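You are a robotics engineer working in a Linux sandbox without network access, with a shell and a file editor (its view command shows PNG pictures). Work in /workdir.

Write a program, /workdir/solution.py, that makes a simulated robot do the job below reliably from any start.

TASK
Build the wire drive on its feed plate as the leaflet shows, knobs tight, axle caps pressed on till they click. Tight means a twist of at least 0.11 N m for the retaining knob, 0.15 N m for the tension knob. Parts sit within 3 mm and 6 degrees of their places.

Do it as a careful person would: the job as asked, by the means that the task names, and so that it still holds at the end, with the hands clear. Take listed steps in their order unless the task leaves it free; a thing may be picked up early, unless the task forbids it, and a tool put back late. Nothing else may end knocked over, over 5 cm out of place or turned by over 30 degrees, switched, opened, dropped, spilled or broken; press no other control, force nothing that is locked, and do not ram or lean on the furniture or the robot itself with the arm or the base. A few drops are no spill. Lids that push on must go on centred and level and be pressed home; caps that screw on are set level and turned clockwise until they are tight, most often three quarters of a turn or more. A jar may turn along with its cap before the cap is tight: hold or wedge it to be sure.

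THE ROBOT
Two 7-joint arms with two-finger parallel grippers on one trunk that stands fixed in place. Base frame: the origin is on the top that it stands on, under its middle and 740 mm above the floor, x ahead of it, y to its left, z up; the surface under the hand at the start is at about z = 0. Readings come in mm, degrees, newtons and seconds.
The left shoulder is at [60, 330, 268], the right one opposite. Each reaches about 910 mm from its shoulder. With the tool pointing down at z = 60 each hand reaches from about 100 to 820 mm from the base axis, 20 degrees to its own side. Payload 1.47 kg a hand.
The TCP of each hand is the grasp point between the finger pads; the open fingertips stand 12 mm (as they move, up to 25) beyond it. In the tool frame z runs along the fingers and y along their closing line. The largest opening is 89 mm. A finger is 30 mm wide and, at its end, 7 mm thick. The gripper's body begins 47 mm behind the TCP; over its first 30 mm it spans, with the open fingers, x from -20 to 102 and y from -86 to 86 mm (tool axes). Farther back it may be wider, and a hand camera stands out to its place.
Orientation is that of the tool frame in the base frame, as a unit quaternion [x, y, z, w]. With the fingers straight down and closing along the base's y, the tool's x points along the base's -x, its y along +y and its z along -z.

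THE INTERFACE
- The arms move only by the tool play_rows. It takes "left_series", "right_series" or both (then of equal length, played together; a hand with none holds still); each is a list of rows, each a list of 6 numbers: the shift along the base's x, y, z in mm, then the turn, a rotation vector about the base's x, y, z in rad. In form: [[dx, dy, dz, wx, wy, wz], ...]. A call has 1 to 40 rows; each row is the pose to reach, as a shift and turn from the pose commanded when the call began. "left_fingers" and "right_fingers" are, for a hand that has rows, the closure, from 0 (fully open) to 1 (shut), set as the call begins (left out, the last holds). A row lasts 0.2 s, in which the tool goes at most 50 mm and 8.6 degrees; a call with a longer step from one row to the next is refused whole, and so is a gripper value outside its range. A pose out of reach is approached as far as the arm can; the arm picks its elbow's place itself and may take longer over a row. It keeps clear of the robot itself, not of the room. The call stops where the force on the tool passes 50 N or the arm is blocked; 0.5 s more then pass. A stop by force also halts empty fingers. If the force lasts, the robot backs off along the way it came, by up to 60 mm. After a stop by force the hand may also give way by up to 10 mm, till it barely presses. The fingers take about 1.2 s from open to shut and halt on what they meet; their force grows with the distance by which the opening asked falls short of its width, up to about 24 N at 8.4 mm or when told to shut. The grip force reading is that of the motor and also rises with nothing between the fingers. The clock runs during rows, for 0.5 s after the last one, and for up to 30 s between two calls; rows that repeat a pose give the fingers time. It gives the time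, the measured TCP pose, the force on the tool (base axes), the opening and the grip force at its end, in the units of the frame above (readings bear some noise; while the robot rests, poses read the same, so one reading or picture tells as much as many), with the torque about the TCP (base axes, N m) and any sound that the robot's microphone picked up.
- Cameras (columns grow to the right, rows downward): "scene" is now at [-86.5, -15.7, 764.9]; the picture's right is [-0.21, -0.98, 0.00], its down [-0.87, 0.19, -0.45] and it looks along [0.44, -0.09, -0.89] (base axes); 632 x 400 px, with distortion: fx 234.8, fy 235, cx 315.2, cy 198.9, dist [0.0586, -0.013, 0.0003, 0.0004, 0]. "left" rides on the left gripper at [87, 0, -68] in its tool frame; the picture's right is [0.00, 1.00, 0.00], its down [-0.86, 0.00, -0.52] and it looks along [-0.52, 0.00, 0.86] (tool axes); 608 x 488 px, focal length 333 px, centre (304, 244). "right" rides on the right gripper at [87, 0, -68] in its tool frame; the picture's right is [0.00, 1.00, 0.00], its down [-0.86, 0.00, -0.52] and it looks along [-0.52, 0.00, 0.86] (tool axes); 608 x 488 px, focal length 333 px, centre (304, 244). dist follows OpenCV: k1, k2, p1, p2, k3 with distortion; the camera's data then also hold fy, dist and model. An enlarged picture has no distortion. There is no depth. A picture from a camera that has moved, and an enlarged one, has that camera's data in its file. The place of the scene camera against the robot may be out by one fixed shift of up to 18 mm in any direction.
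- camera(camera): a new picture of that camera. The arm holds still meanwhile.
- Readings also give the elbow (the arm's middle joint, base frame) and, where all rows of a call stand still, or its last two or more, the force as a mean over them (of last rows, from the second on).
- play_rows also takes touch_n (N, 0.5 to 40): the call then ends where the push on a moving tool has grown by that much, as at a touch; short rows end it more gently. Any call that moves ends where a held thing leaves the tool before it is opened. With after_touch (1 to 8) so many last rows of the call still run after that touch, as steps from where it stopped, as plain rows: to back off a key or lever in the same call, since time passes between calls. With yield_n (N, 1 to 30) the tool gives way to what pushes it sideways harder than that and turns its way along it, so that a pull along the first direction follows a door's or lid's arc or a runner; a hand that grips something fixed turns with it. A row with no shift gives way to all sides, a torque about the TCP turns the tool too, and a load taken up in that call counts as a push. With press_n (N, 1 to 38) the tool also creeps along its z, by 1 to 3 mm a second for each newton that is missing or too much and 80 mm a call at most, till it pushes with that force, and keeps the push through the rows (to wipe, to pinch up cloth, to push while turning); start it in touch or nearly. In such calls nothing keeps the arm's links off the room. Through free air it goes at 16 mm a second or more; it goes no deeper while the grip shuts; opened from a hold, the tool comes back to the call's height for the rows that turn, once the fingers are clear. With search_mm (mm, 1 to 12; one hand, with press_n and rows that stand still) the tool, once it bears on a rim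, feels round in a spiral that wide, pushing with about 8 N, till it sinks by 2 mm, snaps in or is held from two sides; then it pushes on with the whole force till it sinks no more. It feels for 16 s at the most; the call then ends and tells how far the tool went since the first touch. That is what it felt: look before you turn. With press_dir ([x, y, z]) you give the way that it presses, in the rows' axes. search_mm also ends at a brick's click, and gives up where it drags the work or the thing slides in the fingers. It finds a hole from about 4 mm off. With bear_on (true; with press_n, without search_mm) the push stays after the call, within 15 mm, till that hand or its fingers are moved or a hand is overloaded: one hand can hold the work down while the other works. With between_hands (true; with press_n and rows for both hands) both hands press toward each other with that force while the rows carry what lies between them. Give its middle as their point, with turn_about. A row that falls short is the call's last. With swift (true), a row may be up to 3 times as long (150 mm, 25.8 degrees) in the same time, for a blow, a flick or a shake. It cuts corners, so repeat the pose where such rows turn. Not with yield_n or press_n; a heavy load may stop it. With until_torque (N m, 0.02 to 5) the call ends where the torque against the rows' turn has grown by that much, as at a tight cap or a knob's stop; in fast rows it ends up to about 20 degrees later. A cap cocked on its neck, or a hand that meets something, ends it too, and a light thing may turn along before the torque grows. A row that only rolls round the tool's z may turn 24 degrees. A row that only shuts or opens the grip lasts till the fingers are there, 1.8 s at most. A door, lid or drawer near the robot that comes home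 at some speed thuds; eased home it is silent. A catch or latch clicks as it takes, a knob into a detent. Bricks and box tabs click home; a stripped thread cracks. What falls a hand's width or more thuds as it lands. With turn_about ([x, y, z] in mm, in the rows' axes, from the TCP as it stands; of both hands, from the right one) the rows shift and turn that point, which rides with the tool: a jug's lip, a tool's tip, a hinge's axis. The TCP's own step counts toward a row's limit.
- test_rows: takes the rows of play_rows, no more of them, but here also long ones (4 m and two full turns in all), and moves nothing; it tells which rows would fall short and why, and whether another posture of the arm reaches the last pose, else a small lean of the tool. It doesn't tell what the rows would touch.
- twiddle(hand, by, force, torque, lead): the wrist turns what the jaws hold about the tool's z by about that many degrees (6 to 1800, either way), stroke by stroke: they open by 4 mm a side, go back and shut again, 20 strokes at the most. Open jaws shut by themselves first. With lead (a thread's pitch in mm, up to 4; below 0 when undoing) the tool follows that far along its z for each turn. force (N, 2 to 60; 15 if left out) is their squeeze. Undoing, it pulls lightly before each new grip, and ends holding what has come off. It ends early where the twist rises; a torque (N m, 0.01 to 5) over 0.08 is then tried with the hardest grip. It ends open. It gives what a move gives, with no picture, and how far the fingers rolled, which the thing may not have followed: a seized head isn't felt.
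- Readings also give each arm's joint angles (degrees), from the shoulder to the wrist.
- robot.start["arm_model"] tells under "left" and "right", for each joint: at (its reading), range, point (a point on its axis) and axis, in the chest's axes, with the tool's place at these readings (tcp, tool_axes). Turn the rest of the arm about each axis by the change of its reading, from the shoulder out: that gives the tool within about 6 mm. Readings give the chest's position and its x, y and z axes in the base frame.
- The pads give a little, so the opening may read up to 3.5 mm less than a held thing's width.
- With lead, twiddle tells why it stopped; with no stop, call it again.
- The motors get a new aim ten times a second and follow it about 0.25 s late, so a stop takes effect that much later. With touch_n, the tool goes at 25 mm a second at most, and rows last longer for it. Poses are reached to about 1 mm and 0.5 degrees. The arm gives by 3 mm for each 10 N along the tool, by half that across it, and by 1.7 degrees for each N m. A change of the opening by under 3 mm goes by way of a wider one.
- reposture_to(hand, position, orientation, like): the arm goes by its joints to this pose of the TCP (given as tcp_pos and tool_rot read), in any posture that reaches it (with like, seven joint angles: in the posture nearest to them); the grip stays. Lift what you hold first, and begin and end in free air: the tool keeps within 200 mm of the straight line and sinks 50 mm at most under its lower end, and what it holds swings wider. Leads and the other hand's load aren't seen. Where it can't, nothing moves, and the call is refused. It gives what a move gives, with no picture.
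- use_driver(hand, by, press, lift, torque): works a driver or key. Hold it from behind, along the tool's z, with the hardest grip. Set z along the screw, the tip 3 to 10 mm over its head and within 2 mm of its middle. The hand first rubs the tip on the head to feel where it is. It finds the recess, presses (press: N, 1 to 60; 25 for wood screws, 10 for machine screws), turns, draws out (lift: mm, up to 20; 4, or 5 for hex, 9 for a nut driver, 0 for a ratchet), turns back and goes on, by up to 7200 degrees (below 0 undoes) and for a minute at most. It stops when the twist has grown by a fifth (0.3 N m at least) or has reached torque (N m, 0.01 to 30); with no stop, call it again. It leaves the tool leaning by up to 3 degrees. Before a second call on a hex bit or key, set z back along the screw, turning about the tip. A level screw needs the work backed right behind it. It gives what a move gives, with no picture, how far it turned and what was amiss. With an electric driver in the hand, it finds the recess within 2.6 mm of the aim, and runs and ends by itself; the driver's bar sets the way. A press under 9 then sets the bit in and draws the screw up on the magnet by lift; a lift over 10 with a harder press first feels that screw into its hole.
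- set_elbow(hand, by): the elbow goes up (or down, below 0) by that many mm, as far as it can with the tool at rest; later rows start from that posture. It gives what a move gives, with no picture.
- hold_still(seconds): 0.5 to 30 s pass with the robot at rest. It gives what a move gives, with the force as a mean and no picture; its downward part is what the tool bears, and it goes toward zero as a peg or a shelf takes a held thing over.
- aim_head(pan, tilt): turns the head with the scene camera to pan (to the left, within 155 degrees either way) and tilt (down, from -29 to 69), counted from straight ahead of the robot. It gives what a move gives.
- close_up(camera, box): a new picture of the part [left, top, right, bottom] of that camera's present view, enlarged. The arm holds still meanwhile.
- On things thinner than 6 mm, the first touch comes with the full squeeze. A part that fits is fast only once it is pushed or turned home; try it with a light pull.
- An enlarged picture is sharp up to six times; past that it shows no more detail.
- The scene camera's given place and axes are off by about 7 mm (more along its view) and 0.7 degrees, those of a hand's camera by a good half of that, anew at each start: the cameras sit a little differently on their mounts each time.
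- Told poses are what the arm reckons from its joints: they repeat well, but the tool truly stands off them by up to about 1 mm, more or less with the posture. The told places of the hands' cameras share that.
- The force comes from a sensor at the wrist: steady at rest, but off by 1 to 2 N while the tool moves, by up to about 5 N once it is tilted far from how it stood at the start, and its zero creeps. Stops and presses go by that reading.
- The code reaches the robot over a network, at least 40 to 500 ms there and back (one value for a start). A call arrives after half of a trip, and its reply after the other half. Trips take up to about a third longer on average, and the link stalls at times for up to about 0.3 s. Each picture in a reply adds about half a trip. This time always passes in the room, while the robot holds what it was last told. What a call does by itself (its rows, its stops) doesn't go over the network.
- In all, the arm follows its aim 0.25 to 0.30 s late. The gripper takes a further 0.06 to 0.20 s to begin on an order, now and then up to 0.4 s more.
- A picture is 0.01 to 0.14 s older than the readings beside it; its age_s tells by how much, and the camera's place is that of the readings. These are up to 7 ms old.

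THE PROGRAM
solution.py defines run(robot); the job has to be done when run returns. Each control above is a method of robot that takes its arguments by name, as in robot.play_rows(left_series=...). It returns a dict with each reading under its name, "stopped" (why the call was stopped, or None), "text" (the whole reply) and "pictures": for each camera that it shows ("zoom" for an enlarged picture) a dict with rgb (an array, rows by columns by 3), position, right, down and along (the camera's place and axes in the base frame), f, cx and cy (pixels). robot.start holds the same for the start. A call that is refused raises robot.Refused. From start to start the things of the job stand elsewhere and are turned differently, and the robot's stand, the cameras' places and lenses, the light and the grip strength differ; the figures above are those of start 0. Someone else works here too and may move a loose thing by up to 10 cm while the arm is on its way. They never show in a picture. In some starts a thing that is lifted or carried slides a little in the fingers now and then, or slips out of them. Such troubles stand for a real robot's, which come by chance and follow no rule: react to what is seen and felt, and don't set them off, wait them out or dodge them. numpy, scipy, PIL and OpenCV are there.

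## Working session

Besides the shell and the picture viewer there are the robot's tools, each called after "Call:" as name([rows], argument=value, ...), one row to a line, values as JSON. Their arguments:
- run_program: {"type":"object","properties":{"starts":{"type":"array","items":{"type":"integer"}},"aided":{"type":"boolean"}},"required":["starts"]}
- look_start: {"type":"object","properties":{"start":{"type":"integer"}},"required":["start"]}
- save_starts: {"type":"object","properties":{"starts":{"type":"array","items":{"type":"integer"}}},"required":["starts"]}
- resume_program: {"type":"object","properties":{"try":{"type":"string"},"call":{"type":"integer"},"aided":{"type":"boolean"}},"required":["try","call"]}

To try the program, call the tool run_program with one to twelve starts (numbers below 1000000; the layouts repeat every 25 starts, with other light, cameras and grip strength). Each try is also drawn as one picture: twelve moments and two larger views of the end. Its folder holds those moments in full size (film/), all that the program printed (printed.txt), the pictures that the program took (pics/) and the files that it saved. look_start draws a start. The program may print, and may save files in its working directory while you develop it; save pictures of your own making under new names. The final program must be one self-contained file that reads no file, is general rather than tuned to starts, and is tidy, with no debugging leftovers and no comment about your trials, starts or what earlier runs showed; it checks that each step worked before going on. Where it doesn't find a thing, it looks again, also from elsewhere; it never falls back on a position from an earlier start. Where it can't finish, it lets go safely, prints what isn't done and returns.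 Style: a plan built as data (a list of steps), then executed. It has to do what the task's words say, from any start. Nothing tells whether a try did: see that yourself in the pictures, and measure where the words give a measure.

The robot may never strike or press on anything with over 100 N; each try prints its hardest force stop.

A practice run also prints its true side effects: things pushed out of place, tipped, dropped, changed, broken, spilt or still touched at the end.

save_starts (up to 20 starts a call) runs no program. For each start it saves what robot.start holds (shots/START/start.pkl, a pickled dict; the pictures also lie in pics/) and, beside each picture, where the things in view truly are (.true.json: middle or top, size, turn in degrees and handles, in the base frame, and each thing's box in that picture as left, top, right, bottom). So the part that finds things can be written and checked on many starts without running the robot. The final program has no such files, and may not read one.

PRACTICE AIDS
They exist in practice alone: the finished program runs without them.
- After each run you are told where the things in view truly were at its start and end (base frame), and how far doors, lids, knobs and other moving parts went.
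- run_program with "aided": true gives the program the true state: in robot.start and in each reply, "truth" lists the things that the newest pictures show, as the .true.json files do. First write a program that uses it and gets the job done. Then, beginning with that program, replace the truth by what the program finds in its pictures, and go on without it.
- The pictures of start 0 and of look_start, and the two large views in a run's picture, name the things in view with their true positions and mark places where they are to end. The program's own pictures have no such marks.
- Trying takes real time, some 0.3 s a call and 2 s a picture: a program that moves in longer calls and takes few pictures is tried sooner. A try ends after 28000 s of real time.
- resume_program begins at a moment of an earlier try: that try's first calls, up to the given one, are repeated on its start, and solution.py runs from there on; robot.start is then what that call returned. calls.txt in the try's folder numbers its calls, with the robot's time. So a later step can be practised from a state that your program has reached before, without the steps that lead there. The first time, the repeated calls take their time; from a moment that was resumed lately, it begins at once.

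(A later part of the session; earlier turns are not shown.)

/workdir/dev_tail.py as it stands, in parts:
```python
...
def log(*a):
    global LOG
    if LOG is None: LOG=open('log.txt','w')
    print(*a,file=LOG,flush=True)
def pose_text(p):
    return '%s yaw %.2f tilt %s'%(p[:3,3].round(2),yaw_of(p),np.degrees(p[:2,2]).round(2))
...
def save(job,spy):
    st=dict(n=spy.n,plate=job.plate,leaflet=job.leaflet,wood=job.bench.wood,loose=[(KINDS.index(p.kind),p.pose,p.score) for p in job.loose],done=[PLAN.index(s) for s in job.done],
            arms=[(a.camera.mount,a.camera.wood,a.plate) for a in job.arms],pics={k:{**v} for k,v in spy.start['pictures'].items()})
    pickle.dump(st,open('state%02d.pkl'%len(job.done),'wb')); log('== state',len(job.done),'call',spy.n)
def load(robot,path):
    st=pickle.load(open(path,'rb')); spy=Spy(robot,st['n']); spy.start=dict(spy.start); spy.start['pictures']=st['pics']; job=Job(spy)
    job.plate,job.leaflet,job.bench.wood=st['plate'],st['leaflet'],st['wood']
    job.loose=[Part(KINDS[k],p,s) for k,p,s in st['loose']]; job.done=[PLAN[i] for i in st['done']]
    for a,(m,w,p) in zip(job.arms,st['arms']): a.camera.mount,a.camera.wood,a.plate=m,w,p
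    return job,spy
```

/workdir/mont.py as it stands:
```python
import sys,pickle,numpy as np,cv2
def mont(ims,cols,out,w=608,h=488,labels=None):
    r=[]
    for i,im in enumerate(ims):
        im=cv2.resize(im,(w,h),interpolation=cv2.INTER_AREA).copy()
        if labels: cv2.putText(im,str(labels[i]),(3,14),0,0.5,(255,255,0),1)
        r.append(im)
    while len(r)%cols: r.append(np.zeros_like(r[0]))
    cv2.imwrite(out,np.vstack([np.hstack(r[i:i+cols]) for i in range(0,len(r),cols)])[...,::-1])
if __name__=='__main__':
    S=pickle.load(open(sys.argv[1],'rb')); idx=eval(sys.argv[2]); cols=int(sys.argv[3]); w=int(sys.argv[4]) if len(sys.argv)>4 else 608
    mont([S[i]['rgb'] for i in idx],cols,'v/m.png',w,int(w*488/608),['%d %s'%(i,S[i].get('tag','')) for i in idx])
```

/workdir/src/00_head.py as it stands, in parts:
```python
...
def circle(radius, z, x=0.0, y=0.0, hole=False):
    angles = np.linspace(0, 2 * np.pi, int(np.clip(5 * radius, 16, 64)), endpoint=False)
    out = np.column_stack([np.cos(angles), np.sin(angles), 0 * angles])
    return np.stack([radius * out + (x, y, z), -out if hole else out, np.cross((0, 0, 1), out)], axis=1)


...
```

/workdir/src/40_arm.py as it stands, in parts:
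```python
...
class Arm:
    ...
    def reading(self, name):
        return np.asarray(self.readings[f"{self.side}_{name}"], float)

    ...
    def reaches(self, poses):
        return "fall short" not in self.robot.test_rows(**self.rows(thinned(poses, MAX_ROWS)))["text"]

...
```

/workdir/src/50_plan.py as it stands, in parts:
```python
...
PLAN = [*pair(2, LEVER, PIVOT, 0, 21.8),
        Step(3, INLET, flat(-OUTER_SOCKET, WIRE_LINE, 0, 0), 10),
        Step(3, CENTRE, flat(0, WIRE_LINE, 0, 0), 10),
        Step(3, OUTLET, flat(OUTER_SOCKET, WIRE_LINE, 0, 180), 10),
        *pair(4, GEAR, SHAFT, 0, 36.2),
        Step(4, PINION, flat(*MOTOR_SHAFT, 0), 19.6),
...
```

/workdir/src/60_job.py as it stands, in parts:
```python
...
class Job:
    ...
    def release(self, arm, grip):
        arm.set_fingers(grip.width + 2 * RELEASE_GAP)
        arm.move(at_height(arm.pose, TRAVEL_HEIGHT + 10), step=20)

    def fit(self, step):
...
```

```bash
cd /workdir && cat src/40_arm.py
```

```text
# ---------------------------------------------------------------- the arms

DOWN = turn("y", 180)
ROW_SHIFT, ROW_TURN, MAX_ROWS, SETTLING_ROWS = 44.0, 7.8, 40, 2
NEAREST, FARTHEST = 180.0, 712.0      # of the wrist from its shoulder
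WRIST_LENGTH = 240.0
ROLL_RANGE = (30.0, 330.0)
ROUTE_MARGIN = 15.0
PARK = (100, 500, 330, 180, 0, 0)      # so far round that its elbow and shoulder leave the middle free


class Setback(Exception):
    """Something did not go as planned; the step may be tried again."""


class OutOfReach(Setback):
    """The arm cannot go where it was asked to."""


def thinned(poses, count):
    return [poses[index] for index in np.unique(np.linspace(0, len(poses) - 1, count).round().astype(int))]


@functools.cache
def hand_skin(opening):
    solids = fingers(opening)
    return np.concatenate([solid.skin(3.5 if index % 5 < 2 else 7.0) for index, solid in enumerate(solids)]
                          + [solid.skin(14.0) for solid in HAND_BODY])


def spread_over(poses, points):
    """The points in each of the poses."""
    poses = np.asarray(poses)
    return points @ poses[:, :3, :3].transpose(0, 2, 1) + poses[:, None, :3, 3]


def wrist_of(pose):
    return pose[:2, 3] - WRIST_LENGTH * pose[:2, 2]


class Arm:
    def __init__(self, robot, side, readings):
        self.robot, self.side, self.readings = robot, side, readings
        self.sign = 1 if side == "left" else -1
        self.shoulder = SHOULDERS[side]
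        self.camera = Camera()
        self.plate = None              # the plate's pose as this arm reckons it
        self.refused = []              # poses that proved out of reach
        self.offset = np.zeros(3)      # from the TCP as it is read to the TCP as the camera's place has it

    def reading(self, name):
        return np.asarray(self.readings[f"{self.side}_{name}"], float)

    @property
    def pose(self):
        return frame(self.reading("tcp_pos") + self.offset, Rotation.from_quat(self.reading("tool_rot")).as_matrix())

    @property
    def opening(self):
        return float(self.reading("grip_width"))

    @property
    def parked(self):
        return np.linalg.norm((self.pose - self.unpolar(PARK))[:3, 3]) < 20

    def call(self, control, **arguments):
        reply = getattr(self.robot, control)(**arguments)
        self.readings.update(reply)
        return reply

    def polar(self, pose):
        """A pose as this arm sees it: bearing (outward), radius, height, roll of the wrist, and two leans."""
        x, y = pose[:2, 3] - self.shoulder
        bearing = np.degrees(np.arctan2(y, x))
        yaw, side_lean, lean = Rotation.from_matrix((pose @ DOWN)[:3, :3]).as_euler("ZXY", degrees=True)
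        return np.array([self.sign * bearing, np.hypot(x, y), pose[2, 3], self.sign * (yaw - bearing) % 360, side_lean, lean])

    def unpolar(self, values):
        bearing, radius, z, roll, side_lean, lean = values
        return (flat(*self.shoulder, z, self.sign * bearing) @ flat(radius, 0, 0, self.sign * roll)
                @ turn("x", side_lean) @ turn("y", lean) @ DOWN)

    def strain(self, pose):
        """A cost that is low for a comfortable pose, rises near the arm's limits and is infinite beyond them."""
        radius = np.linalg.norm(wrist_of(pose) - self.shoulder)
        nearest = NEAREST - np.clip(0.4 * (pose[2, 3] - 25), 0, 25)
        roll = self.sign * (yaw_of(pose) - np.degrees(np.arctan2(*(pose[:2, 3] - self.shoulder)[::-1]))) % 360
        slack = np.array([radius - nearest, FARTHEST - radius, 2 * (roll - ROLL_RANGE[0]), 2 * (ROLL_RANGE[1] - roll)])
        cost = np.inf if slack.min() < 0 else np.exp(-slack / 30).sum() + radius / 1000
        for other in self.refused:
            apart = np.linalg.norm(wrist_of(other) - wrist_of(pose)) + abs(other[2, 3] - pose[2, 3])
            turned = abs(wrap(yaw_of(other) - yaw_of(pose)))
            cost += np.inf if apart < 8 and turned < 15 else np.exp(-(apart / 40) ** 2) * (1 + 4 * np.exp(-(turned / 45) ** 2))
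        return float(cost)

    def easiest(self, options):
        return min(((cost + self.strain(pose), pose) for cost, pose in options), key=lambda pair: pair[0],
                   default=(np.inf, None))

    def arc(self, start, goal):
        """Poses from start to goal that go round the shoulder and never wind the wrist past its stop."""
        a, b = self.polar(start), self.polar(goal)
        change = b - a
        shift = np.linalg.norm([np.radians(change[0]) * max(a[1], b[1]), change[1], change[2]])
        angle = abs(change[0] + change[3]) + np.hypot(change[4], change[5])
        count = int(np.ceil(max(shift / ROW_SHIFT, angle / ROW_TURN)))
        return [self.unpolar(a + change * (index + 1) / count) for index in range(count)]

    def within_reach(self, pose):
        values = self.polar(pose)
        radius = np.linalg.norm(wrist_of(pose) - self.shoulder)
        values[1] += np.clip(radius, NEAREST + 20, FARTHEST - 25) - radius
        return self.unpolar(values)

    def backed(self, pose, length):
        """The pose shifted towards the open space in front of the robot."""
        way = (self.unpolar((-35, 400, 0, 0, 0, 0)) - pose)[:3, 3] * (1, 1, 0)
        return frame(way * min(1.0, length / (np.linalg.norm(way) + 1e-9))) @ pose

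    @staticmethod
    def gap(poses, solids, opening):
        skin = np.concatenate([solid.skin(16.0) for solid in HAND_BODY + fingers(opening)])
        return distance(solids, spread_over(poses, skin), 60.0).min()

    def routes(self, start, goal, solids, opening):
        """Arcs that keep the hand off the solids, each with its least gap; some back into the open before they turn."""
        margin = min(ROUTE_MARGIN, self.gap([start, goal], solids, opening) - 2)
        for first, last in sorted(itertools.product((0, 70, 150), repeat=2), key=sum):
            stops = [start, self.backed(start, first), self.backed(goal, last), goal]
            path = [pose for a, b in zip(stops, stops[1:]) if not np.allclose(a, b) for pose in self.arc(a, b)] or [goal]
            if (gap := self.gap(path, solids, opening)) > margin:
                yield path, gap

    def shoulder_solid(self):
        """The housing that stands out sideways from the shoulder."""
        return box(-62, 62, 0, -125 * self.sign, 195, 345).at(flat(*self.shoulder, 0, self.sign * PARK[0]))

    def untwist(self):
        """Brings the elbow back over the line from the shoulder to the hand."""
        angles, pose = self.reading("joint angles"), self.pose
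        if abs(angles[2]) > 25:
            bearing, _, _, roll, _, _ = self.polar(pose)
            self.call("reposture_to", hand=self.side, position=list(self.reading("tcp_pos")),
                      orientation=list(Rotation.from_matrix(pose[:3, :3]).as_quat()),
                      like=[-bearing, angles[1], 0, angles[3], 0, angles[5], roll - 180])

    def rows(self, poses):
        here = self.pose
        return {f"{self.side}_series": [[*map(float, pose[:3, 3] - here[:3, 3]),
                                         *map(float, Rotation.from_matrix(pose[:3, :3] @ here[:3, :3].T).as_rotvec())]
                                        for pose in poses]}

    def reaches(self, poses):
        return "fall short" not in self.robot.test_rows(**self.rows(thinned(poses, MAX_ROWS)))["text"]

    def play(self, poses, opening=None, **options):
        """Moves through the poses, and tells why it was stopped, if it was."""
        if opening is not None:
            options[f"{self.side}_fingers"] = float(np.clip(1 - opening / FULL_OPENING, 0, 1))
        return self.call("play_rows", **self.rows(poses), **options)["stopped"]

    def line(self, goal, step=ROW_SHIFT):
        """Poses on the straight way to the goal."""
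        here = self.pose
        shift = goal[:3, 3] - here[:3, 3]
        spin = Rotation.from_matrix(goal[:3, :3] @ here[:3, :3].T).as_rotvec()
        count = max(1, int(np.ceil(max(np.linalg.norm(shift) / step, np.degrees(np.linalg.norm(spin)) / ROW_TURN))))
        return [frame(here[:3, 3] + shift * share, Rotation.from_rotvec(spin * share).as_matrix() @ here[:3, :3])
                for share in np.linspace(0, 1, count + 1)[1:]]

    def follow(self, path, opening=None):
        path = path + SETTLING_ROWS * path[-1:]
        for poses in np.array_split(path, -(-len(path) // MAX_ROWS)):
            if stopped := self.play(poses, opening):
                raise Setback(f"the {self.side} hand was stopped: {stopped}")
            if np.linalg.norm(self.pose[:3, 3] - poses[-1][:3, 3]) > 5:
                raise OutOfReach(f"the {self.side} hand fell short")

    def move(self, goal, opening=None, step=ROW_SHIFT):
        self.follow(self.line(goal, step), opening)

    def feel(self, goal, force, step=5.0):
        """Moves straight to the goal unless the hand meets something, and tells whether it did."""
        stopped = self.play(self.line(goal, step), touch_n=force)
        if stopped and "as much as was asked" not in stopped:
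            raise Setback(f"the {self.side} hand was stopped: {stopped}")
        return bool(stopped)

    def set_fingers(self, opening):
        self.play([self.pose], opening)

    def view(self, picture):
        view = View(picture, self.camera, self.opening)
        self.offset = view.tool[:3, 3] - self.reading("tcp_pos")
        return view

    def look(self):
        return self.view(self.robot.camera(camera=self.side)["pictures"][self.side])

    def look_at(self, points, border):
        """An enlarged picture of these points and `border` mm round them."""
        eye = self.pose @ CAMERA_IN_TOOL @ twist(self.camera.mount)
        local = apply(np.linalg.inv(eye), points)
        picture = self.robot.start["pictures"][self.side]
        size = np.array(np.shape(picture["rgb"])[1::-1], float)
        pixels = (picture["cx"], picture["cy"]) + picture["f"] * local[:, :2] / local[:, 2:]
        half = (np.ptp(pixels, axis=0) / 2 + border * picture["f"] / local[:, 2].min()) / size
        half = np.clip(half.max(), 1 / 12, 1 / 2) * size
        middle = np.clip((pixels.min(0) + pixels.max(0)) / 2, half, size - half)
        reply = self.robot.close_up(camera=self.side, box=[*map(float, middle - half), *map(float, middle + half)])
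        return self.view(reply["pictures"]["zoom"])
```

```bash
cd /workdir && cat src/60_job.py dev_tail.py dev_main.py build.sh
```

```text
# ---------------------------------------------------------------- the job

TRAVEL_HEIGHT = 145.0      # of the TCP of an empty hand
CARRY_HEIGHT = 118.0       # of the underside of a part in the hand
SURVEY = [(bearing, 420, 310, 180, 0, 22) for bearing in (65, 22, -20, -58)]
ATTEMPTS = 6
ORDINARY_COST = 3.0        # of a pick and a seating with room to spare


class Job:
    def __init__(self, robot):
        readings = dict(robot.start)
        self.robot = robot
        self.arms = [Arm(robot, side, readings) for side in SHOULDERS]
        self.bench = Bench()
        self.plate = self.leaflet = None
        self.loose = []         # the parts on the bench
        self.done = []          # the steps

    # -------- what stands where

    def leaflet_solids(self):
        return placed(LEAFLET_SOLIDS, self.leaflet) if self.leaflet is not None else []

    def tall_solids(self, arm):
        return KEEP_OUT + self.leaflet_solids() + [other.shoulder_solid() for other in self.arms if other is not arm]

    def assembly(self):
        """The plate with the parts on it, in its own frame."""
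        return PLATE_SOLIDS + [solid for step in self.done for solid in placed(step.kind.solids, step.seat)]

    def fixed_solids(self):
        return ROBOT_SOLIDS + self.leaflet_solids() + placed(self.assembly(), self.plate)

    def solids(self, but=None):
        return self.fixed_solids() + [solid for part in self.loose if part is not but for solid in part.solids]

    def in_region(self, place):
        return abs(apply(np.linalg.inv(self.plate), place)[0]) < 580 and -60 < place[0] < 760

    def take_stock(self, views):
        """Brings the list of loose parts up to date with these views."""
        solids = self.fixed_solids()
        found = find_parts(views, solids, self.in_region)
        for part in self.loose:
            if not any(overlap(part, other) for other in found):
                ratings = [rating for view in views if (rating := rate(view, part, self.solids(part), 3.0))]
                if not ratings or max(rating.score for rating in ratings) > 0.3:
                    found.append(part)
        self.loose = found

    # -------- getting about

    def make_way(self, arm):
        for other in self.arms:
            if other is not arm and not other.parked:
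                self.swing(other, other.unpolar(PARK))
                other.untwist()

    def travel(self, arm, goal, opening=None):
        """Takes the hand to a pose in the air above the work, with the other hand out of its way."""
        self.make_way(arm)
        self.swing(arm, goal, opening)

    def swing(self, arm, goal, opening=None):
        if arm.pose[2, 3] < TRAVEL_HEIGHT - 5:
            arm.move(at_height(arm.pose, TRAVEL_HEIGHT))
        for path, gap in arm.routes(arm.pose, goal, self.tall_solids(arm), max(arm.opening, opening or 0)):
            if gap > 45 or arm.reaches(path):
                return arm.follow(path, opening)
        raise OutOfReach(f"the {arm.side} hand has no clear way")

    def can_visit(self, arm, pose, opening):
        """Whether the hand can get above this pose and go down to it."""
        self.make_way(arm)
        start, above = at_height(arm.pose, max(arm.pose[2, 3], TRAVEL_HEIGHT)), at_height(pose, TRAVEL_HEIGHT)
        descent = [at_height(pose, z) for z in np.linspace(TRAVEL_HEIGHT, pose[2, 3] - 2, 10)]
        for path, _ in arm.routes(start, above, self.tall_solids(arm), opening):
            return arm.reaches(thinned(path, MAX_ROWS - len(descent)) + descent)
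        return False

    # -------- looking round

    def survey(self):
        views = []
        for arm in self.arms:
            self.swing(arm, arm.unpolar(PARK), FULL_OPENING)
        for arm in self.arms:
            for stop in SURVEY:
                self.travel(arm, arm.unpolar(stop))
                views.append(arm.look())
        self.plate = find_plate(views)
        if self.plate is None:
            raise Setback("the feed plate was not found")
        for view in views:
            self.bench.add(view)
        self.leaflet = self.bench.find_leaflet(self.plate)
        for arm in reversed(self.arms):
            self.calibrate(arm)
        self.plate = min(self.arms, key=lambda arm: np.linalg.norm(arm.shoulder - self.plate[:2, 3])).plate
        self.take_stock(views)

    def calibrate(self, arm):
        bearing = arm.polar(self.plate @ DOWN)[0]
        views = []
        for roll, aside in ((55, 70), (140, -15), (220, 70), (305, -15)):
            pose = at_height(arm.unpolar((bearing, 0, 0, roll, 0, 0)), PLATE_HEIGHT + 115)
            pose[:2, 3] = self.plate[:2, 3] + aside * pose[:2, 0]
            self.travel(arm, arm.within_reach(pose))
            views.append(arm.look())
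        result = calibrate(views, self.plate)
        if result is None:
            raise Setback(f"the {arm.side} camera could not be set on the plate")
        arm.camera.mount, arm.plate = result

    def lookouts(self, arm, place):
        """Poses from which a hand camera sees the bench round this place, starting with the given arm's."""
        for arm in sorted(self.arms, key=lambda other: other is not arm):
            bearing, radius = arm.polar(frame(place) @ DOWN)[:2]
            for roll in sorted((60, 180, 300), key=lambda roll: abs(roll - arm.polar(arm.pose)[3])):
                pose = arm.within_reach(arm.unpolar((bearing, radius, 230, roll, 0, 15)))
                for length in (0, 70, 140):
                    if arm.gap([arm.backed(pose, length)], self.tall_solids(arm), FULL_OPENING) > 15:
                        if np.linalg.norm(arm.backed(pose, length)[:2, 3] - place[:2]) < 170:
                            yield arm, arm.backed(pose, length)
                        break

    def missing(self, kind):
        return kind.count - sum(thing.kind is kind for thing in self.loose + self.done)

    def look_for(self, kind, arm, place):
        for arm, pose in self.lookouts(arm, place):
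            self.travel(arm, pose, FULL_OPENING)
            self.take_stock([arm.look()])
            if self.missing(kind) <= 0:
                return

    # -------- choosing a hold

    def choose(self, kind, parts, seat_options):
        """The arm, part, grip and the tool's poses at the bench and at the goal that leave the most room. Or None."""
        seat_options = functools.cache(seat_options)
        pick_options = functools.cache(lambda part, grip: holds(kind, part.pose, grip, PICK_GAP, self.solids(part) + KEEP_OUT, 1.5))
        for _ in range(25):
            best = (np.inf, None)
            for grip in sorted(GRIPS[kind], key=lambda grip: grip.cost):
                if grip.cost + ORDINARY_COST > best[0]:
                    break
                for part, arm in itertools.product(parts if seat_options(grip) else [], self.arms):
                    (a, pick), (b, seat) = arm.easiest(pick_options(part, grip)), arm.easiest(seat_options(grip))
                    cost = grip.cost + a + b + 1.2 * arm.parked
                    if cost < best[0]:
                        best = (cost, (arm, part, grip, pick, seat))
            if best[1] is None:
                return None
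            arm, part, grip, pick, seat = best[1]
            log('   choice', arm.side, 'cost %.1f grip %.1f' % (best[0], grip.cost), pose_text(pick), pose_text(seat))
            refused = next((pose for pose in (pick, seat) if not self.can_visit(arm, pose, grip.width + 2 * PICK_GAP)), None)
            if refused is None:
                return best[1]
            arm.refused.append(refused)
        return None

    # -------- picking up

    def pick(self, arm, part, grip, tool):
        """Takes the part off the bench and gives its pose in the tool's frame."""
        kind, hold = part.kind, np.linalg.inv(part.pose) @ tool
        self.travel(arm, at_height(tool, TRAVEL_HEIGHT), grip.width + 2 * PICK_GAP)
        turning = 3.0 if kind.period else 0.0
        pose, share = measure(arm.look(), kind.edges, part.pose, (2, 2, 0, 0, 0, turning), self.solids(part), 8,
                              (-6, -3, 0, 3, 6) if kind.period else (0,))
        if share < 0.5:
            raise Setback(f"the {kind.name} is not where it was")
        above = kind.height - apply(hold, (0, 0, fingertip(grip.width)))[2]
        arm.move(raised(pose @ hold, above + 28), step=20)
        pose, share = measure(arm.look_at(apply(pose, kind.edges[:, 0]), 6), kind.edges, pose, (1, 1, 0, 0, 0, turning),
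                              self.solids(part), 3)
        if share < 0.5:
            raise Setback(f"the {kind.name} is not where it was")
        part.pose = pose
        arm.move(raised(pose @ hold, above + 4), step=10)
        if arm.feel(pose @ hold, 5):
            raise Setback(f"the fingers met something beside the {kind.name}")
        arm.set_fingers(0)
        if not -4.5 < arm.opening - grip.width < 1.5:
            raise Setback(f"the fingers did not close on the {kind.name}")
        self.loose.remove(part)
        held = np.linalg.inv(arm.pose) @ pose
        held[1, 3] = np.linalg.inv(hold)[1, 3]
        pose, share = measure(arm.look_at(apply(arm.pose @ held, kind.edges[:, 0]), 4), kind.edges, arm.pose @ held,
                              (1, 1, 0, 0, 0, turning), kind.solids and placed(kind.solids, arm.pose @ held))
        return np.linalg.inv(arm.pose) @ pose

    # -------- fitting

    def sight(self, arm, step, held, seat):
        """From one picture above the seat: where the seat is, and how the part lies in the hand."""
        kind, plate = step.kind, arm.plate
        part = arm.pose @ held
        points = np.vstack([apply(part, kind.edges[:, 0]), apply(plate @ step.seat, circle(30, step.entry - step.seat[2, 3])[:, 0])])
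        view = arm.look_at(points, 5)
        solids = placed(self.assembly(), plate) + placed(kind.solids, part)
        plate, plate_share = measure(view, PLATE_EDGES, plate, (0.8, 0.8, 0.3, 0, 0, 0.1), solids, 2)
        seat = plate @ seat
        if step.on_axle:
            axle, _ = measure(view, circle(3.7, 0), at_height(seat, plate[2, 3] + step.entry), (1, 1, 0, 0, 0, 0), solids, 2)
            seat = at_height(axle, seat[2, 3])
        part, share = measure(view, kind.edges, part, (1, 1, 1, 1, 1, 1 if kind.period else 0), placed(kind.solids, part), 3)
        return seat, np.linalg.inv(view.tool) @ part

    def insert(self, arm, step, held, seat):
        goal = seat @ np.linalg.inv(held)
        lead = step.entry - step.seat[2, 3]
        arm.move(raised(goal, lead + 9), step=12)
        arm.move(raised(goal, lead + 2), step=3)
        log('   lateral error', (arm.pose - goal)[:2, 3])
        arm.feel(at_height(arm.pose, goal[2, 3] - 2), 8, step=3)
        log('   lateral error', (arm.pose - goal)[:2, 3])
        return arm.pose[2, 3] - goal[2, 3]

    def release(self, arm, grip):
        arm.set_fingers(grip.width + 2 * RELEASE_GAP)
        arm.move(at_height(arm.pose, TRAVEL_HEIGHT + 10), step=20)

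    def fit(self, step):
        solids = self.fixed_solids()
        choice = self.choose(step.kind, [part for part in self.loose if part.kind is step.kind],
                             lambda grip: holds(step.kind, self.plate @ step.seat, grip, RELEASE_GAP, solids, 0.6))
        if choice is None:
            raise Setback("no way to hold it")
        arm, part, grip, pick, tool = choice
        try:
            held = self.pick(arm, part, grip, pick)
        except Setback as setback:
            print(setback)
            if isinstance(setback, OutOfReach):
                arm.refused.append(pick)
            arm.move(at_height(arm.pose, TRAVEL_HEIGHT), grip.width + 2 * PICK_GAP)
            self.loose.remove(part)
            self.look_for(step.kind, arm, part.place)
            return self.fit(step)
        seat = np.linalg.inv(self.plate) @ tool @ np.linalg.inv(grip.tool)
        hover = raised(arm.plate @ seat @ np.linalg.inv(held), CARRY_HEIGHT - PLATE_HEIGHT - seat[2, 3])
        arm.move(raised(arm.pose, CARRY_HEIGHT), step=25)
        self.travel(arm, hover)
        seat, held = self.sight(arm, step, held, seat)
        short = self.insert(arm, step, held, seat)
        return arm, grip, held, seat, short


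# ================= DEV
import pickle, os, time, sys
np.set_printoptions(suppress=True, precision=2, linewidth=200)
T0=time.time()
class Spy:
    def __init__(s, robot, n=0):
        s.r=robot; s.start=robot.start; s.Refused=robot.Refused; s.n=n; s.truth=None; s.t=0
    def __getattr__(s, name):
        def f(**kw):
            s.n+=1
            try: out=getattr(s.r,name)(**kw)
            except s.Refused as e:
                log('REFUSED',name,e); raise
            s.t=out.get('t',s.t)
            if out.get('truth'): s.truth=out['truth']
            side=kw.get('hand') or ('left' if 'left_series' in kw else 'right')
            if name in('camera','close_up'): log(f'#{s.n}',name,kw['camera'])
            elif name=='test_rows': log(f'#{s.n}',name,out['text'][:200])
            else:
                rows=kw.get(side+'_series',[])
                log(f'#{s.n} t{s.t:.0f} r{time.time()-T0:.0f}',name.replace('play_rows',''),side,len(rows),np.round(rows[-1][:3],1) if rows else '',{k:(round(v,2) if isinstance(v,float) else v) for k,v in kw.items() if 'series' not in k},
                    '->',out.get(side+'_tcp_pos'),'F',out.get(side+'_force'),'Mz',(out.get(side+'_wrist_torque') or [0,0,0])[2],'J',[round(j) for j in out.get(side+'_joint angles',[])][::2],'w',out.get(side+'_grip_width'),(out.get('stopped') or '')[:90],
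                    {k:v for k,v in out.items() if not k.startswith(('left','right','chest','head','stopped')) and k not in('t','text','stopped','pictures','truth')} or '')
                if name!='play_rows' or 'press_n' in kw: log('   TEXT',' | '.join(l for l in out['text'].split('\n') if not l.startswith(('left_','right_','chest','head','t:','left joints','right joints'))))
            return out
        return f
LOG=None
def log(*a):
    global LOG
    if LOG is None: LOG=open('log.txt','w')
    print(*a,file=LOG,flush=True)
def pose_text(p):
    return '%s yaw %.2f tilt %s'%(p[:3,3].round(2),yaw_of(p),np.degrees(p[:2,2]).round(2))
_measure=measure
NM=[0]
def measure(view,edges,pose,spread,solids=(),*a,**k):
    out,share=_measure(view,edges,pose,spread,solids,*a,**k)
    NM[0]+=1
    m=edges[:,0].mean(0)
    log('   measure',NM[0],sys._getframe(1).f_code.co_name,'d',(apply(out,m)-apply(pose,m)).round(2),'dyaw %.2f'%wrap(yaw_of(out)-yaw_of(pose)),'tilt',np.degrees(out[:2,2]).round(2),'share %.2f'%share,'n',view.sees(apply(pose,edges[:,0]),solids).sum())
    im=view.rgb.copy(); e=edges[view.sees(apply(pose,edges[:,0]),solids)]
    for p in view.project(apply(out,e[:,0])): cv2.circle(im,(int(p[0]*16),int(p[1]*16)),18,(0,255,0),-1,cv2.LINE_AA,4)
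    cv2.imwrite('m%03d.jpg'%NM[0],im[...,::-1])
    return out,share
def save(job,spy):
    st=dict(n=spy.n,plate=job.plate,leaflet=job.leaflet,wood=job.bench.wood,loose=[(KINDS.index(p.kind),p.pose,p.score) for p in job.loose],done=[PLAN.index(s) for s in job.done],
            arms=[(a.camera.mount,a.camera.wood,a.plate) for a in job.arms],pics={k:{**v} for k,v in spy.start['pictures'].items()})
    pickle.dump(st,open('state%02d.pkl'%len(job.done),'wb')); log('== state',len(job.done),'call',spy.n)
def load(robot,path):
    st=pickle.load(open(path,'rb')); spy=Spy(robot,st['n']); spy.start=dict(spy.start); spy.start['pictures']=st['pics']; job=Job(spy)
    job.plate,job.leaflet,job.bench.wood=st['plate'],st['leaflet'],st['wood']
    job.loose=[Part(KINDS[k],p,s) for k,p,s in st['loose']]; job.done=[PLAN[i] for i in st['done']]
    for a,(m,w,p) in zip(job.arms,st['arms']): a.camera.mount,a.camera.wood,a.plate=m,w,p
    return job,spy
def run(robot):
    job,spy=load(robot,'/workdir/runs/016_start0/state03.pkl')
    for step in PLAN[len(job.done):12]:
        log('=====',step.name)
        arm,grip,held,seat,short=job.fit(step)
        log('short',short,'held',pose_text(held),'grip',pose_text(np.linalg.inv(grip.tool)))
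        print(step.name,arm.side,round(short,1),arm.reading('force'))
        job.release(arm,grip); job.done.append(step); save(job,spy)
        if short>3: break
#!/bin/bash
cd /workdir
if [ "$1" = dev ]; then cat src/*.py dev_tail.py ${2:-dev_main.py} > solution.py; else cat src/*.py > solution.py; fi
python3 -m py_compile solution.py && wc -l solution.py
```

```bash
cd /workdir && cat runs/018_start0/log.txt | cut -c1-260 | tail -70; ls runs; python3 -c "
import pickle
s=pickle.load(open('shots/0/start.pkl','rb'))
print(s.keys())
import pprint
pprint.pprint(s['arm_model'])
"
```

```text
===== step 3: centre guide
   choice left cost 1.3 grip 0.0 [ 144.51 -178.24   42.22] yaw 165.00 tilt [-0.  0.] [270.72 -59.61  92.22] yaw 89.83 tilt [0. 0.]
#160 t317 r172  right 12 [-383.8  -66.    10.9] {} -> [-26.8, -821.9, 330.3] F [0.0, 0.1, 0.2] Mz -0.01 J [-79, -22, 2, -1] w 88.8  
#161 test_rows every row is in reach
#162 test_rows every row is in reach
#163 test_rows every row is in reach
#164 t322 r175  left 12 [-125.9 -192.   -10.5] {'left_fingers': 0.77} -> [144.5, -178.1, 145.3] F [0.8, 0.0, 0.0] Mz 0.0 J [145, -77, 44, 36] w 20.0  
#165 camera left
   measure 1 pick d [-0.77 -1.72  0.  ] dyaw 3.48 tilt [0. 0.] share 0.50 n 58
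#166 t324 r181  left 5 [ -0.7  -3.  -55.5] {} -> [144.2, -180.6, 89.9] F [0.2, -0.1, -0.2] Mz -0.02 J [138, -65, 44, 40] w 20.0  
#167 close_up left
   measure 2 pick d [ 0.37  0.54 -0.  ] dyaw 0.03 tilt [0. 0.] share 0.97 n 58
#168 t327 r186  left 5 [  0.2   0.5 -24.3] {} -> [144.6, -180.4, 65.1] F [0.4, 0.0, -0.2] Mz -0.01 J [134, -59, 43, 40] w 20.0  
#169 t329 r187  left 5 [ -0.2   0.3 -22.5] {'touch_n': 5} -> [144.2, -179.9, 42.2] F [0.4, 0.0, -0.1] Mz -0.01 J [130, -53, 43, 41] w 20.0  
#170 t330 r189  left 1 [0. 0. 0.] {'left_fingers': 1.0} -> [144.2, -180.1, 42.5] F [0.5, -0.2, 0.0] Mz -0.01 J [130, -53, 42, 41] w 11.8  
#171 close_up left
   measure 3 pick d [ 0.37 -0.08 -0.  ] dyaw 0.07 tilt [-0.  0.] share 0.96 n 24
#172 t333 r196  left 7 [  0.   0. 118.] {} -> [143.7, -179.8, 160.3] F [0.4, -0.2, -0.4] Mz -0.01 J [139, -66, 29, 48] w 11.8  
#173 t336 r201  left 13 [126.1 120.2   0.2] {} -> [270.1, -59.8, 160.4] F [0.4, -0.1, -0.4] Mz -0.01 J [128, -67, 0, -28] w 11.8  
#174 close_up left
   measure 4 sight d [ 0.13  0.28 -0.29] dyaw -0.01 tilt [-0.  0.] share 0.90 n 169
   measure 5 sight d [-0.34  0.01  0.08] dyaw -0.19 tilt [ 0.18 -0.4 ] share 1.00 n 41
#175 t340 r207  left 7 [  0.2   0.4 -49.3] {} -> [270.2, -59.6, 111.4] F [0.3, 0.0, 0.1] Mz -0.01 J [127, -66, 14, -39] w 11.8  
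#176 t341 r210  left 5 [ 0.1  0.2 -7.3] {} -> [270.2, -59.6, 104.1] F [0.4, -0.2, -0.1] Mz -0.01 J [125, -64, 16, -41] w 11.8  
   lateral error [-0.09 -0.23]
#177 t343 r212  left 5 [  0.   0. -14.] {'touch_n': 8} -> [270.1, -60.2, 92.7] F [0.5, 0.1, 0.7] Mz -0.01 J [123, -62, 19, -43] w 11.8 stopped in row 5 (left hand): the force on the tool changed by as much as was asked; the c 
   lateral error [-0.19 -0.83]
short 0.6189019503430444 held [ 0.65 -0.18 42.  ] yaw -0.06 tilt [ 0.22 -0.09] grip [ 0.    0.   42.22] yaw 0.00 tilt [-0.  0.]
#178 t345 r214  left 1 [0. 0. 0.] {'left_fingers': 0.83} -> [270.4, -59.2, 92.7] F [0.4, 0.0, 0.0] Mz 0.0 J [123, -62, 19, -43] w 14.8  
#179 t347 r215  left 6 [ 0.   0.  62.7] {} -> [270.8, -59.0, 155.2] F [0.5, -0.1, -0.2] Mz 0.0 J [130, -68, 0, -28] w 15.2  
== state 4 call 179
===== step 3: outlet guide on the torch side
   choice left cost 3.7 grip 1.0 [ 259.63 -278.14   49.29] yaw -25.00 tilt [ 0. -0.] [ 270.51 -134.61   99.29] yaw 179.83 tilt [-0.  0.]
#180 test_rows every row is in reach
#181 test_rows every row is in reach
#182 test_rows every row is in reach
#183 t353 r219  left 17 [ -10.7 -219.9   -9.8] {'left_fingers': 0.73} -> [259.5, -279.0, 145.4] F [0.7, 0.0, -0.1] Mz -0.01 J [92, -30, 21, -144] w 24.1  
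#184 camera left
   measure 6 pick d [-0.61 -1.83  0.  ] dyaw -0.08 tilt [-0.  0.] share 0.53 n 58
#185 t355 r223  left 5 [ -0.5  -1.9 -55.1] {} -> [258.7, -281.1, 90.5] F [0.4, -0.1, 0.1] Mz -0.01 J [93, -30, 24, -146] w 24.1  
#186 close_up left
   measure 7 pick d [ 0.07 -0.54  0.  ] dyaw 1.19 tilt [ 0. -0.] share 1.00 n 58
#187 t358 r228  left 5 [  0.1  -0.3 -24.5] {} -> [259.0, -280.8, 66.0] F [0.4, 0.0, 0.1] Mz -0.02 J [92, -28, 24, -145] w 24.1  
#188 t359 r230  left 4 [ -0.2  -0.6 -16. ] {'touch_n': 5} -> [259.2, -282.4, 49.3] F [0.5, 0.1, 0.1] Mz 0.0 J [91, -27, 25, -145] w 24.1  
#189 t361 r232  left 1 [0. 0. 0.] {'left_fingers': 1.0} -> [259.1, -282.3, 50.0] F [0.4, -0.2, 0.1] Mz 0.0 J [92, -27, 25, -145] w 15.9  
#190 close_up left
   measure 8 pick d [ 0.03 -0.16 -0.  ] dyaw 0.05 tilt [ 0. -0.] share 1.00 n 46
#191 t364 r238  left 7 [  0.   0. 118.] {} -> [259.2, -281.7, 168.0] F [0.5, 0.1, -0.8] Mz -0.01 J [92, -30, 20, -142] w 15.9  
#192 test_rows left hand would fall short: row 26, 27, 28, 29 (row 26: joint 7 at its end (1 is at the shoulder); short by 1.0 mm and 95.0 degrees; another posture of the arm reaches the last pose)
#193 test_rows left hand would fall short: row 26, 27, 28, 29, 30, 31 (row 26: joint 7 at its end (1 is at the shoulder); short by 1.0 mm and 98.0 degrees; another posture of the arm reaches the last pose)
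#194 test_rows left hand would fall short: row 24, 25, 26, 27, 28, 29, 30, 31 (row 24: joint 7 at its end (1 is at the shoulder); short by 3.0 mm and 103.0 degrees; another posture of the arm reaches the last pose)
#195 test_rows left hand would fall short: row 28, 29, 30, 31 (row 28: joint 7 at its end (1 is at the shoulder); short by 0.0 mm and 95.0 degrees; another posture of the arm reaches the last pose)
#196 test_rows left hand would fall short: row 26, 27, 28, 29, 30, 31, 32, 33 (row 26: joint 7 at its end (1 is at the shoulder); short by 2.0 mm and 103.0 degrees; another posture of the arm reaches the last pose)
#197 test_rows left hand would fall short: row 28, 29, 30, 31, 32, 33 (row 28: joint 7 at its end (1 is at the shoulder); short by 1.0 mm and 98.0 degrees; another posture of the arm reaches the last pose)
#198 test_rows left hand would fall short: row 28, 29, 30, 31, 32, 33, 34, 35 (row 28: joint 7 at its end (1 is at the shoulder); short by 1.0 mm and 103.0 degrees; another posture of the arm reaches the last pose)
002_start1
003_start0
004_start0
005_start0
006_start0
007_start0
008_start0
009_start1
009_start18
009_start4
010_start0
011_start0
012_start0
013_start0
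014_start0
015_start0
016_start0
017_start0
018_start0
dict_keys(['stopped', 'text', 't', 'left_tcp_pos', 'left_tool_rot', 'left_force', 'left_wrist_torque', 'left_grip_width', 'left_grasp_force', 'left_joint angles', 'left_elbow', 'right_tcp_pos', 'right_tool_rot', 'right_force', 'right_wrist_torque', 'right_grip_width', 'right_grasp_force', 'right_joint angles', 'right_elbow', 'chest position', 'chest axes', 'head pan, tilt', 'pictures', 'arm_model'])
{'left': {'at': [38.37, -18.05, -2.84, 121.62, -0.9, 76.39, -144.12],
          'axis': [[0.0, 0.0, -1.0],
                   [0.6207, 0.784, 0.0],
                   [0.2429, -0.1923, -0.9508],
                   [0.583, 0.8123, -0.0154],
                   [-0.7875, 0.5697, 0.235],
                   [0.5861, 0.8102, -0.0002],
                   [-0.0002, 0.0003, 1.0]],
          'point': [[60.0, 330.0, 0.0],
                    [60.0, 330.0, 0.0],
                    [-11.2, 386.3, 278.6],
                    [29.5, 357.4, 294.9],
                    [314.7, 152.6, 289.7],
                    [314.7, 152.6, 289.7],
                    [376.3, 108.1, 192.7]],
          'range': [[-175.0, 175.0],
                    [-116.0, 118.0],
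                    [-175.0, 175.0],
                    [-3.0, 181.0],
                    [-175.0, 175.0],
                    [-95.0, 178.0],
                    [-175.0, 175.0]],
          'slides': [False, False, False, False, False, False, False],
          'tcp': [376.3, 108.0, 42.9],
          'tool_axes': [[-1.0, 0.0, -0.0002],
                        [0.0, 1.0, -0.0003],
                        [0.0002, -0.0003, -1.0]]},
 'right': {'at': [70.71, -48.55, -40.08, 129.21, -29.02, 91.51, -139.21],
           'axis': [[0.0, 0.0, 1.0],
                    [-0.9438, 0.3304, 0.0],
                    [-0.2477, -0.7075, 0.6619],
                    [-0.5813, 0.6551, 0.4827],
                    [0.7571, 0.6527, 0.0259],
                    [-0.6529, 0.7574, -0.0026],
                    [0.0014, -0.0023, -1.0]],
           'point': [[60.0, -330.0, 0.0],
                     [60.0, -330.0, 0.0],
                     [-12.6, -537.3, 194.0],
                     [28.1, -523.4, 224.1],
                     [310.5, -329.3, 300.8],
                     [310.5, -329.3, 300.8],
                     [368.2, -279.9, 203.8]],
           'range': [[-175.0, 175.0],
                     [-116.0, 118.0],
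                     [-175.0, 175.0],
                     [-3.0, 181.0],
                     [-175.0, 175.0],
                     [-95.0, 178.0],
                     [-175.0, 175.0]],
           'slides': [False, False, False, False, False, False, False],
           'tcp': [368.5, -280.2, 54.0],
           'tool_axes': [[-1.0, 0.0004, -0.0014],
                         [0.0004, 1.0, -0.0023],
                         [0.0014, -0.0023, -1.0]]}}
```

View /workdir/start0/pics/000_scene.png

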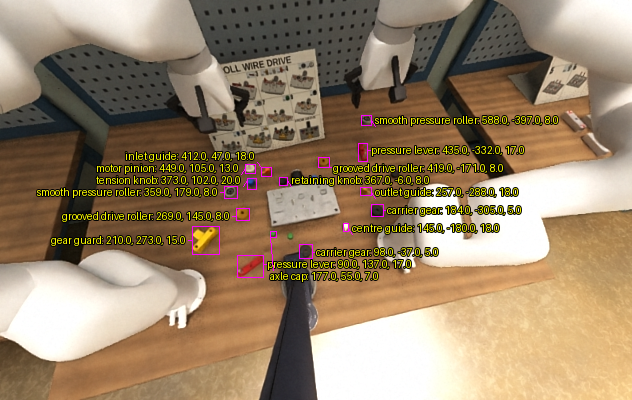

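```bash
cd /workdir && python3 - <<'E'
s=open('src/40_arm.py').read()
old=s[s.index("    def rows(self, poses):"):s.index("    def reaches(self")]
new='''    def rows(self, poses):
        """The poses as shifts and turns from here; a turn goes on growing past the half circle."""
        here, spin, rows = self.pose, np.zeros(3), []
        for pose in poses:
            short = Rotation.from_matrix(pose[:3, :3] @ here[:3, :3].T).as_rotvec()
            spin = min(short, short * (1 - 2 * np.pi / max(np.linalg.norm(short), 0.1)),
                       key=lambda other: np.linalg.norm(other - spin))
            rows.append([*map(float, pose[:3, 3] - here[:3, 3]), *map(float, spin)])
        return {f"{self.side}_series": rows}

'''
s=s.replace(old,new)
open('src/40_arm.py','w').write(s)
E
cat > dev_main.py <<'E'
def run(robot):
    job,spy=load(robot,'/workdir/runs/018_start0/state04.pkl')
    for step in PLAN[len(job.done):12]:
        log('=====',step.name)
        arm,grip,held,seat,short=job.fit(step)
        log('short',short,'held',pose_text(held),'grip',pose_text(np.linalg.inv(grip.tool)))
        print(step.name,arm.side,round(short,1),arm.reading('force'))
        if short>3: break
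        job.release(arm,grip); job.done.append(step); save(job,spy)
E
./build.sh dev
```

```text
1321 solution.py
```

Call:
resume_program(try="018_start0", call=179)

```text
start 0: the program ran to its end; ended at 418 s after 40 calls; force stops 0; side effects: wd gear1 is still touched; wd inlet is still touched; picture: runs/019_start0/film.png
truly, at the start (base frame, mm): pressure lever middle [90.0, 137.0, 17.0], turned -64.0 degrees; carrier gear middle [98.0, -37.0, 5.0], turned 75.0 degrees; grooved drive roller middle [269.0, 145.0, 8.0], turned -28.0 degrees; smooth pressure roller middle [359.0, 179.0, 8.0], turned -103.0 degrees; pressure lever middle [435.0, -332.0, 17.0], turned -6.0 degrees; carrier gear middle [184.0, -305.0, 5.0], turned -115.0 degrees; grooved drive roller middle [419.0, -171.0, 8.0], turned -89.0 degrees; smooth pressure roller middle [588.0, -397.0, 8.0], turned -11.0 degrees; motor pinion middle [449.0, 105.0, 13.0], turned 2.0 degrees; inlet guide middle [412.0, 47.0, 18.0], turned 92.0 degrees; centre guide middle [145.0, -180.0, 18.0], turned 169.0 degrees; outlet guide middle [257.0, -288.0, 18.0], turned 66.0 degrees; gear guard middle [210.0, 273.0, 15.0], turned -45.0 degrees; retaining knob middle [367.0, -6.0, 8.0], turned 121.0 degrees; tension knob middle [373.0, 102.0, 20.0], turned 108.0 degrees; axle cap middle [177.0, 55.0, 7.0], turned 20.0 degrees
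truly, at the end (base frame, mm): pressure lever middle [291.0, -121.0, 67.0], turned -93.0 degrees; carrier gear middle [249.0, -28.0, 63.0], turned 164.0 degrees; grooved drive roller middle [269.0, 145.0, 8.0], turned -28.0 degrees; smooth pressure roller middle [359.0, 179.0, 8.0], turned -103.0 degrees; pressure lever middle [290.0, 1.0, 67.0], turned 90.0 degrees; carrier gear middle [184.0, -305.0, 5.0], turned -115.0 degrees; grooved drive roller middle [419.0, -171.0, 8.0], turned -89.0 degrees; smooth pressure roller middle [588.0, -397.0, 8.0], turned -11.0 degrees; motor pinion middle [449.0, 105.0, 13.0], turned 2.0 degrees; inlet guide middle [271.0, 6.0, 68.0], turned -87.0 degrees; centre guide middle [270.0, -60.0, 68.0], turned 90.0 degrees; outlet guide middle [270.0, -127.0, 68.0], turned -90.0 degrees; gear guard middle [210.0, 273.0, 15.0], turned -45.0 degrees; tension knob middle [373.0, 102.0, 20.0], turned 108.0 degrees; axle cap middle [177.0, 55.0, 7.0], turned 20.0 degrees; retaining knob middle [309.0, -417.0, 8.0], turned 111.0 degrees
step 3: outlet guide on the torch side left 0.1 [0.  1.1 3.6]
step 4: carrier gear on the wire-in side left 8.2 [-0.2 -0.1  1.5]
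```

```bash
cd /workdir && cat runs/019_start0/log.txt | cut -c1-260 | tail -36; ls runs/019_start0 runs/019_start0/film; cat montf.py
```

```text
short 0.09882305887590803 held [ 0.02 -0.17 49.76] yaw 90.09 tilt [-0.78 -0.02] grip [ 0.    0.   49.29] yaw 90.00 tilt [-0. -0.]
#198 t380 r80  left 1 [0. 0. 0.] {'left_fingers': 0.78} -> [271.1, -135.5, 100.3] F [0.5, 0.2, 0.0] Mz -0.01 J [126, -70, 47, 34] w 19.2  
#199 t382 r81  left 5 [ 0.   0.  55.2] {} -> [270.7, -135.3, 154.0] F [0.4, 0.4, -0.1] Mz -0.01 J [130, -76, 41, 37] w 19.2  
== state 5 call 199
===== step 4: carrier gear on the wire-in side
   choice left cost 7.7 grip 0.0 [ 183.21 -303.55   26.28] yaw 170.00 tilt [-0.  0.] [249.92 -27.55  76.28] yaw 89.83 tilt [0. 0.]
#200 test_rows left hand would fall short: row 4, 5, 6, 7, 8, 9, 10, 11, 12, 13, 14, 15 (row 4: the arm would meet the other arm; short by 21.0 mm and 1.0 degrees; no clear posture reaches the last pose from here; i
   choice left cost 9.7 grip 0.0 [ 183.21 -303.55   26.28] yaw -130.00 tilt [-0. -0.] [249.92 -27.55  76.28] yaw 89.83 tilt [0. 0.]
#201 test_rows left hand would fall short: row 5, 6, 7, 8, 9, 10, 11, 12, 13, 14, 15, 16, 17 (row 5: the arm would meet the other arm; short by 21.0 mm and 5.0 degrees; no clear posture reaches the last pose from he
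   choice left cost 11.2 grip 0.0 [ 99.12 -36.07  26.28] yaw 30.00 tilt [0. 0.] [249.92 -27.55  76.28] yaw 89.83 tilt [0. 0.]
#202 test_rows every row is in reach
#203 test_rows every row is in reach
#204 test_rows every row is in reach
#205 t394 r95  left 22 [-171.5   98.6   -8.5] {'left_fingers': 0.47} -> [98.6, -36.5, 145.2] F [0.2, -0.1, 0.0] Mz -0.01 J [176, -108, 65, -116] w 47.4  
#206 camera left
   measure 6 pick d [-1.37 -0.97 -0.  ] dyaw 0.00 tilt [-0.  0.] share 0.70 n 93
#207 t397 r102  left 7 [ -0.7  -1.2 -82.4] {} -> [98.1, -37.9, 62.9] F [0.3, 0.2, -0.1] Mz -0.01 J [174, -94, 76, -118] w 47.4  
#208 close_up left
   measure 7 pick d [ 0.46  0.09 -0.  ] dyaw 0.00 tilt [-0. -0.] share 0.86 n 93
#209 t399 r106  left 5 [  0.2   0.1 -24.2] {} -> [98.9, -37.7, 38.8] F [0.3, 0.0, -0.2] Mz 0.0 J [173, -90, 80, -118] w 47.4  
#210 t401 r107  left 3 [ -0.6  -0.1 -12.1] {'touch_n': 5} -> [98.4, -37.6, 26.2] F [0.3, 0.1, 0.1] Mz -0.01 J [173, -88, 82, -119] w 47.4  
#211 t403 r109  left 1 [0. 0. 0.] {'left_fingers': 1.0} -> [98.2, -37.7, 26.3] F [0.1, -0.2, 0.1] Mz -0.01 J [172, -88, 82, -119] w 38.9  
#212 close_up left
   measure 8 pick d [-0.27 -0.39 -0.  ] dyaw 0.00 tilt [0. 0.] share 0.98 n 93
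#213 t405 r114  left 7 [  0.   0. 118.] {} -> [97.8, -37.1, 144.4] F [0.3, 0.3, -0.9] Mz -0.01 J [175, -107, 65, -116] w 38.9  
#214 test_rows every row is in reach
#215 t410 r117  left 14 [151.3   8.9   0.1] {} -> [249.3, -28.5, 144.5] F [0.3, 0.1, -0.7] Mz 0.0 J [151, -102, 58, -41] w 38.9  
#216 close_up left
   measure 9 sight d [0.15 0.2  0.04] dyaw 0.03 tilt [-0. -0.] share 0.90 n 79
   measure 10 sight d [-0.21 -0.11  0.15] dyaw 0.00 tilt [-0.   -0.11] share 0.91 n 93
#217 t412 r122  left 4 [  0.1   0.6 -22.9] {} -> [249.2, -28.4, 121.5] F [0.4, 0.0, -0.8] Mz 0.0 J [150, -98, 59, -41] w 38.9  
#218 t414 r123  left 5 [ 0.2  0.5 -6.9] {} -> [249.4, -27.3, 114.8] F [0.2, 0.1, -0.7] Mz 0.01 J [150, -97, 60, -42] w 38.9  
   lateral error [-0.03  0.61]
#219 t417 r126  left 14 [  0.    0.  -40.4] {'touch_n': 8} -> [249.4, -28.8, 84.6] F [-0.2, -0.1, 1.5] Mz -0.04 J [148, -90, 61, -42] w 38.9 stopped in row 13 (left hand): the force on the tool changed by as much as was asked; the  
   lateral error [-0.03 -0.89]
short 8.203391603911115 held [ 0.27 -0.2  25.95] yaw 30.04 tilt [-0.07  0.2 ] grip [ 0.    0.   26.28] yaw 0.00 tilt [-0.  0.]
runs/019_start0:
calls.txt
film
film.png
log.txt
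m001.jpg
m002.jpg
m003.jpg
m004.jpg
m005.jpg
m006.jpg
m007.jpg
m008.jpg
m009.jpg
m010.jpg
pics
printed.txt
solution.py
state05.pkl

runs/019_start0/film:
00_312s.png
01_329s.png
02_329s.png
03_347s.png
04_347s.png
05_371s.png
06_371s.png
07_394s.png
08_394s.png
09_417s.png
10_417s.png
11_418s.png
import sys,glob,cv2
from mont import mont
fs=sys.argv[3:]
mont([cv2.imread(f)[...,::-1] for f in fs],int(sys.argv[1]),'v/m.png',int(sys.argv[2]),int(int(sys.argv[2])*488/608),[f.split('/')[-1][:-4] for f in fs])
```

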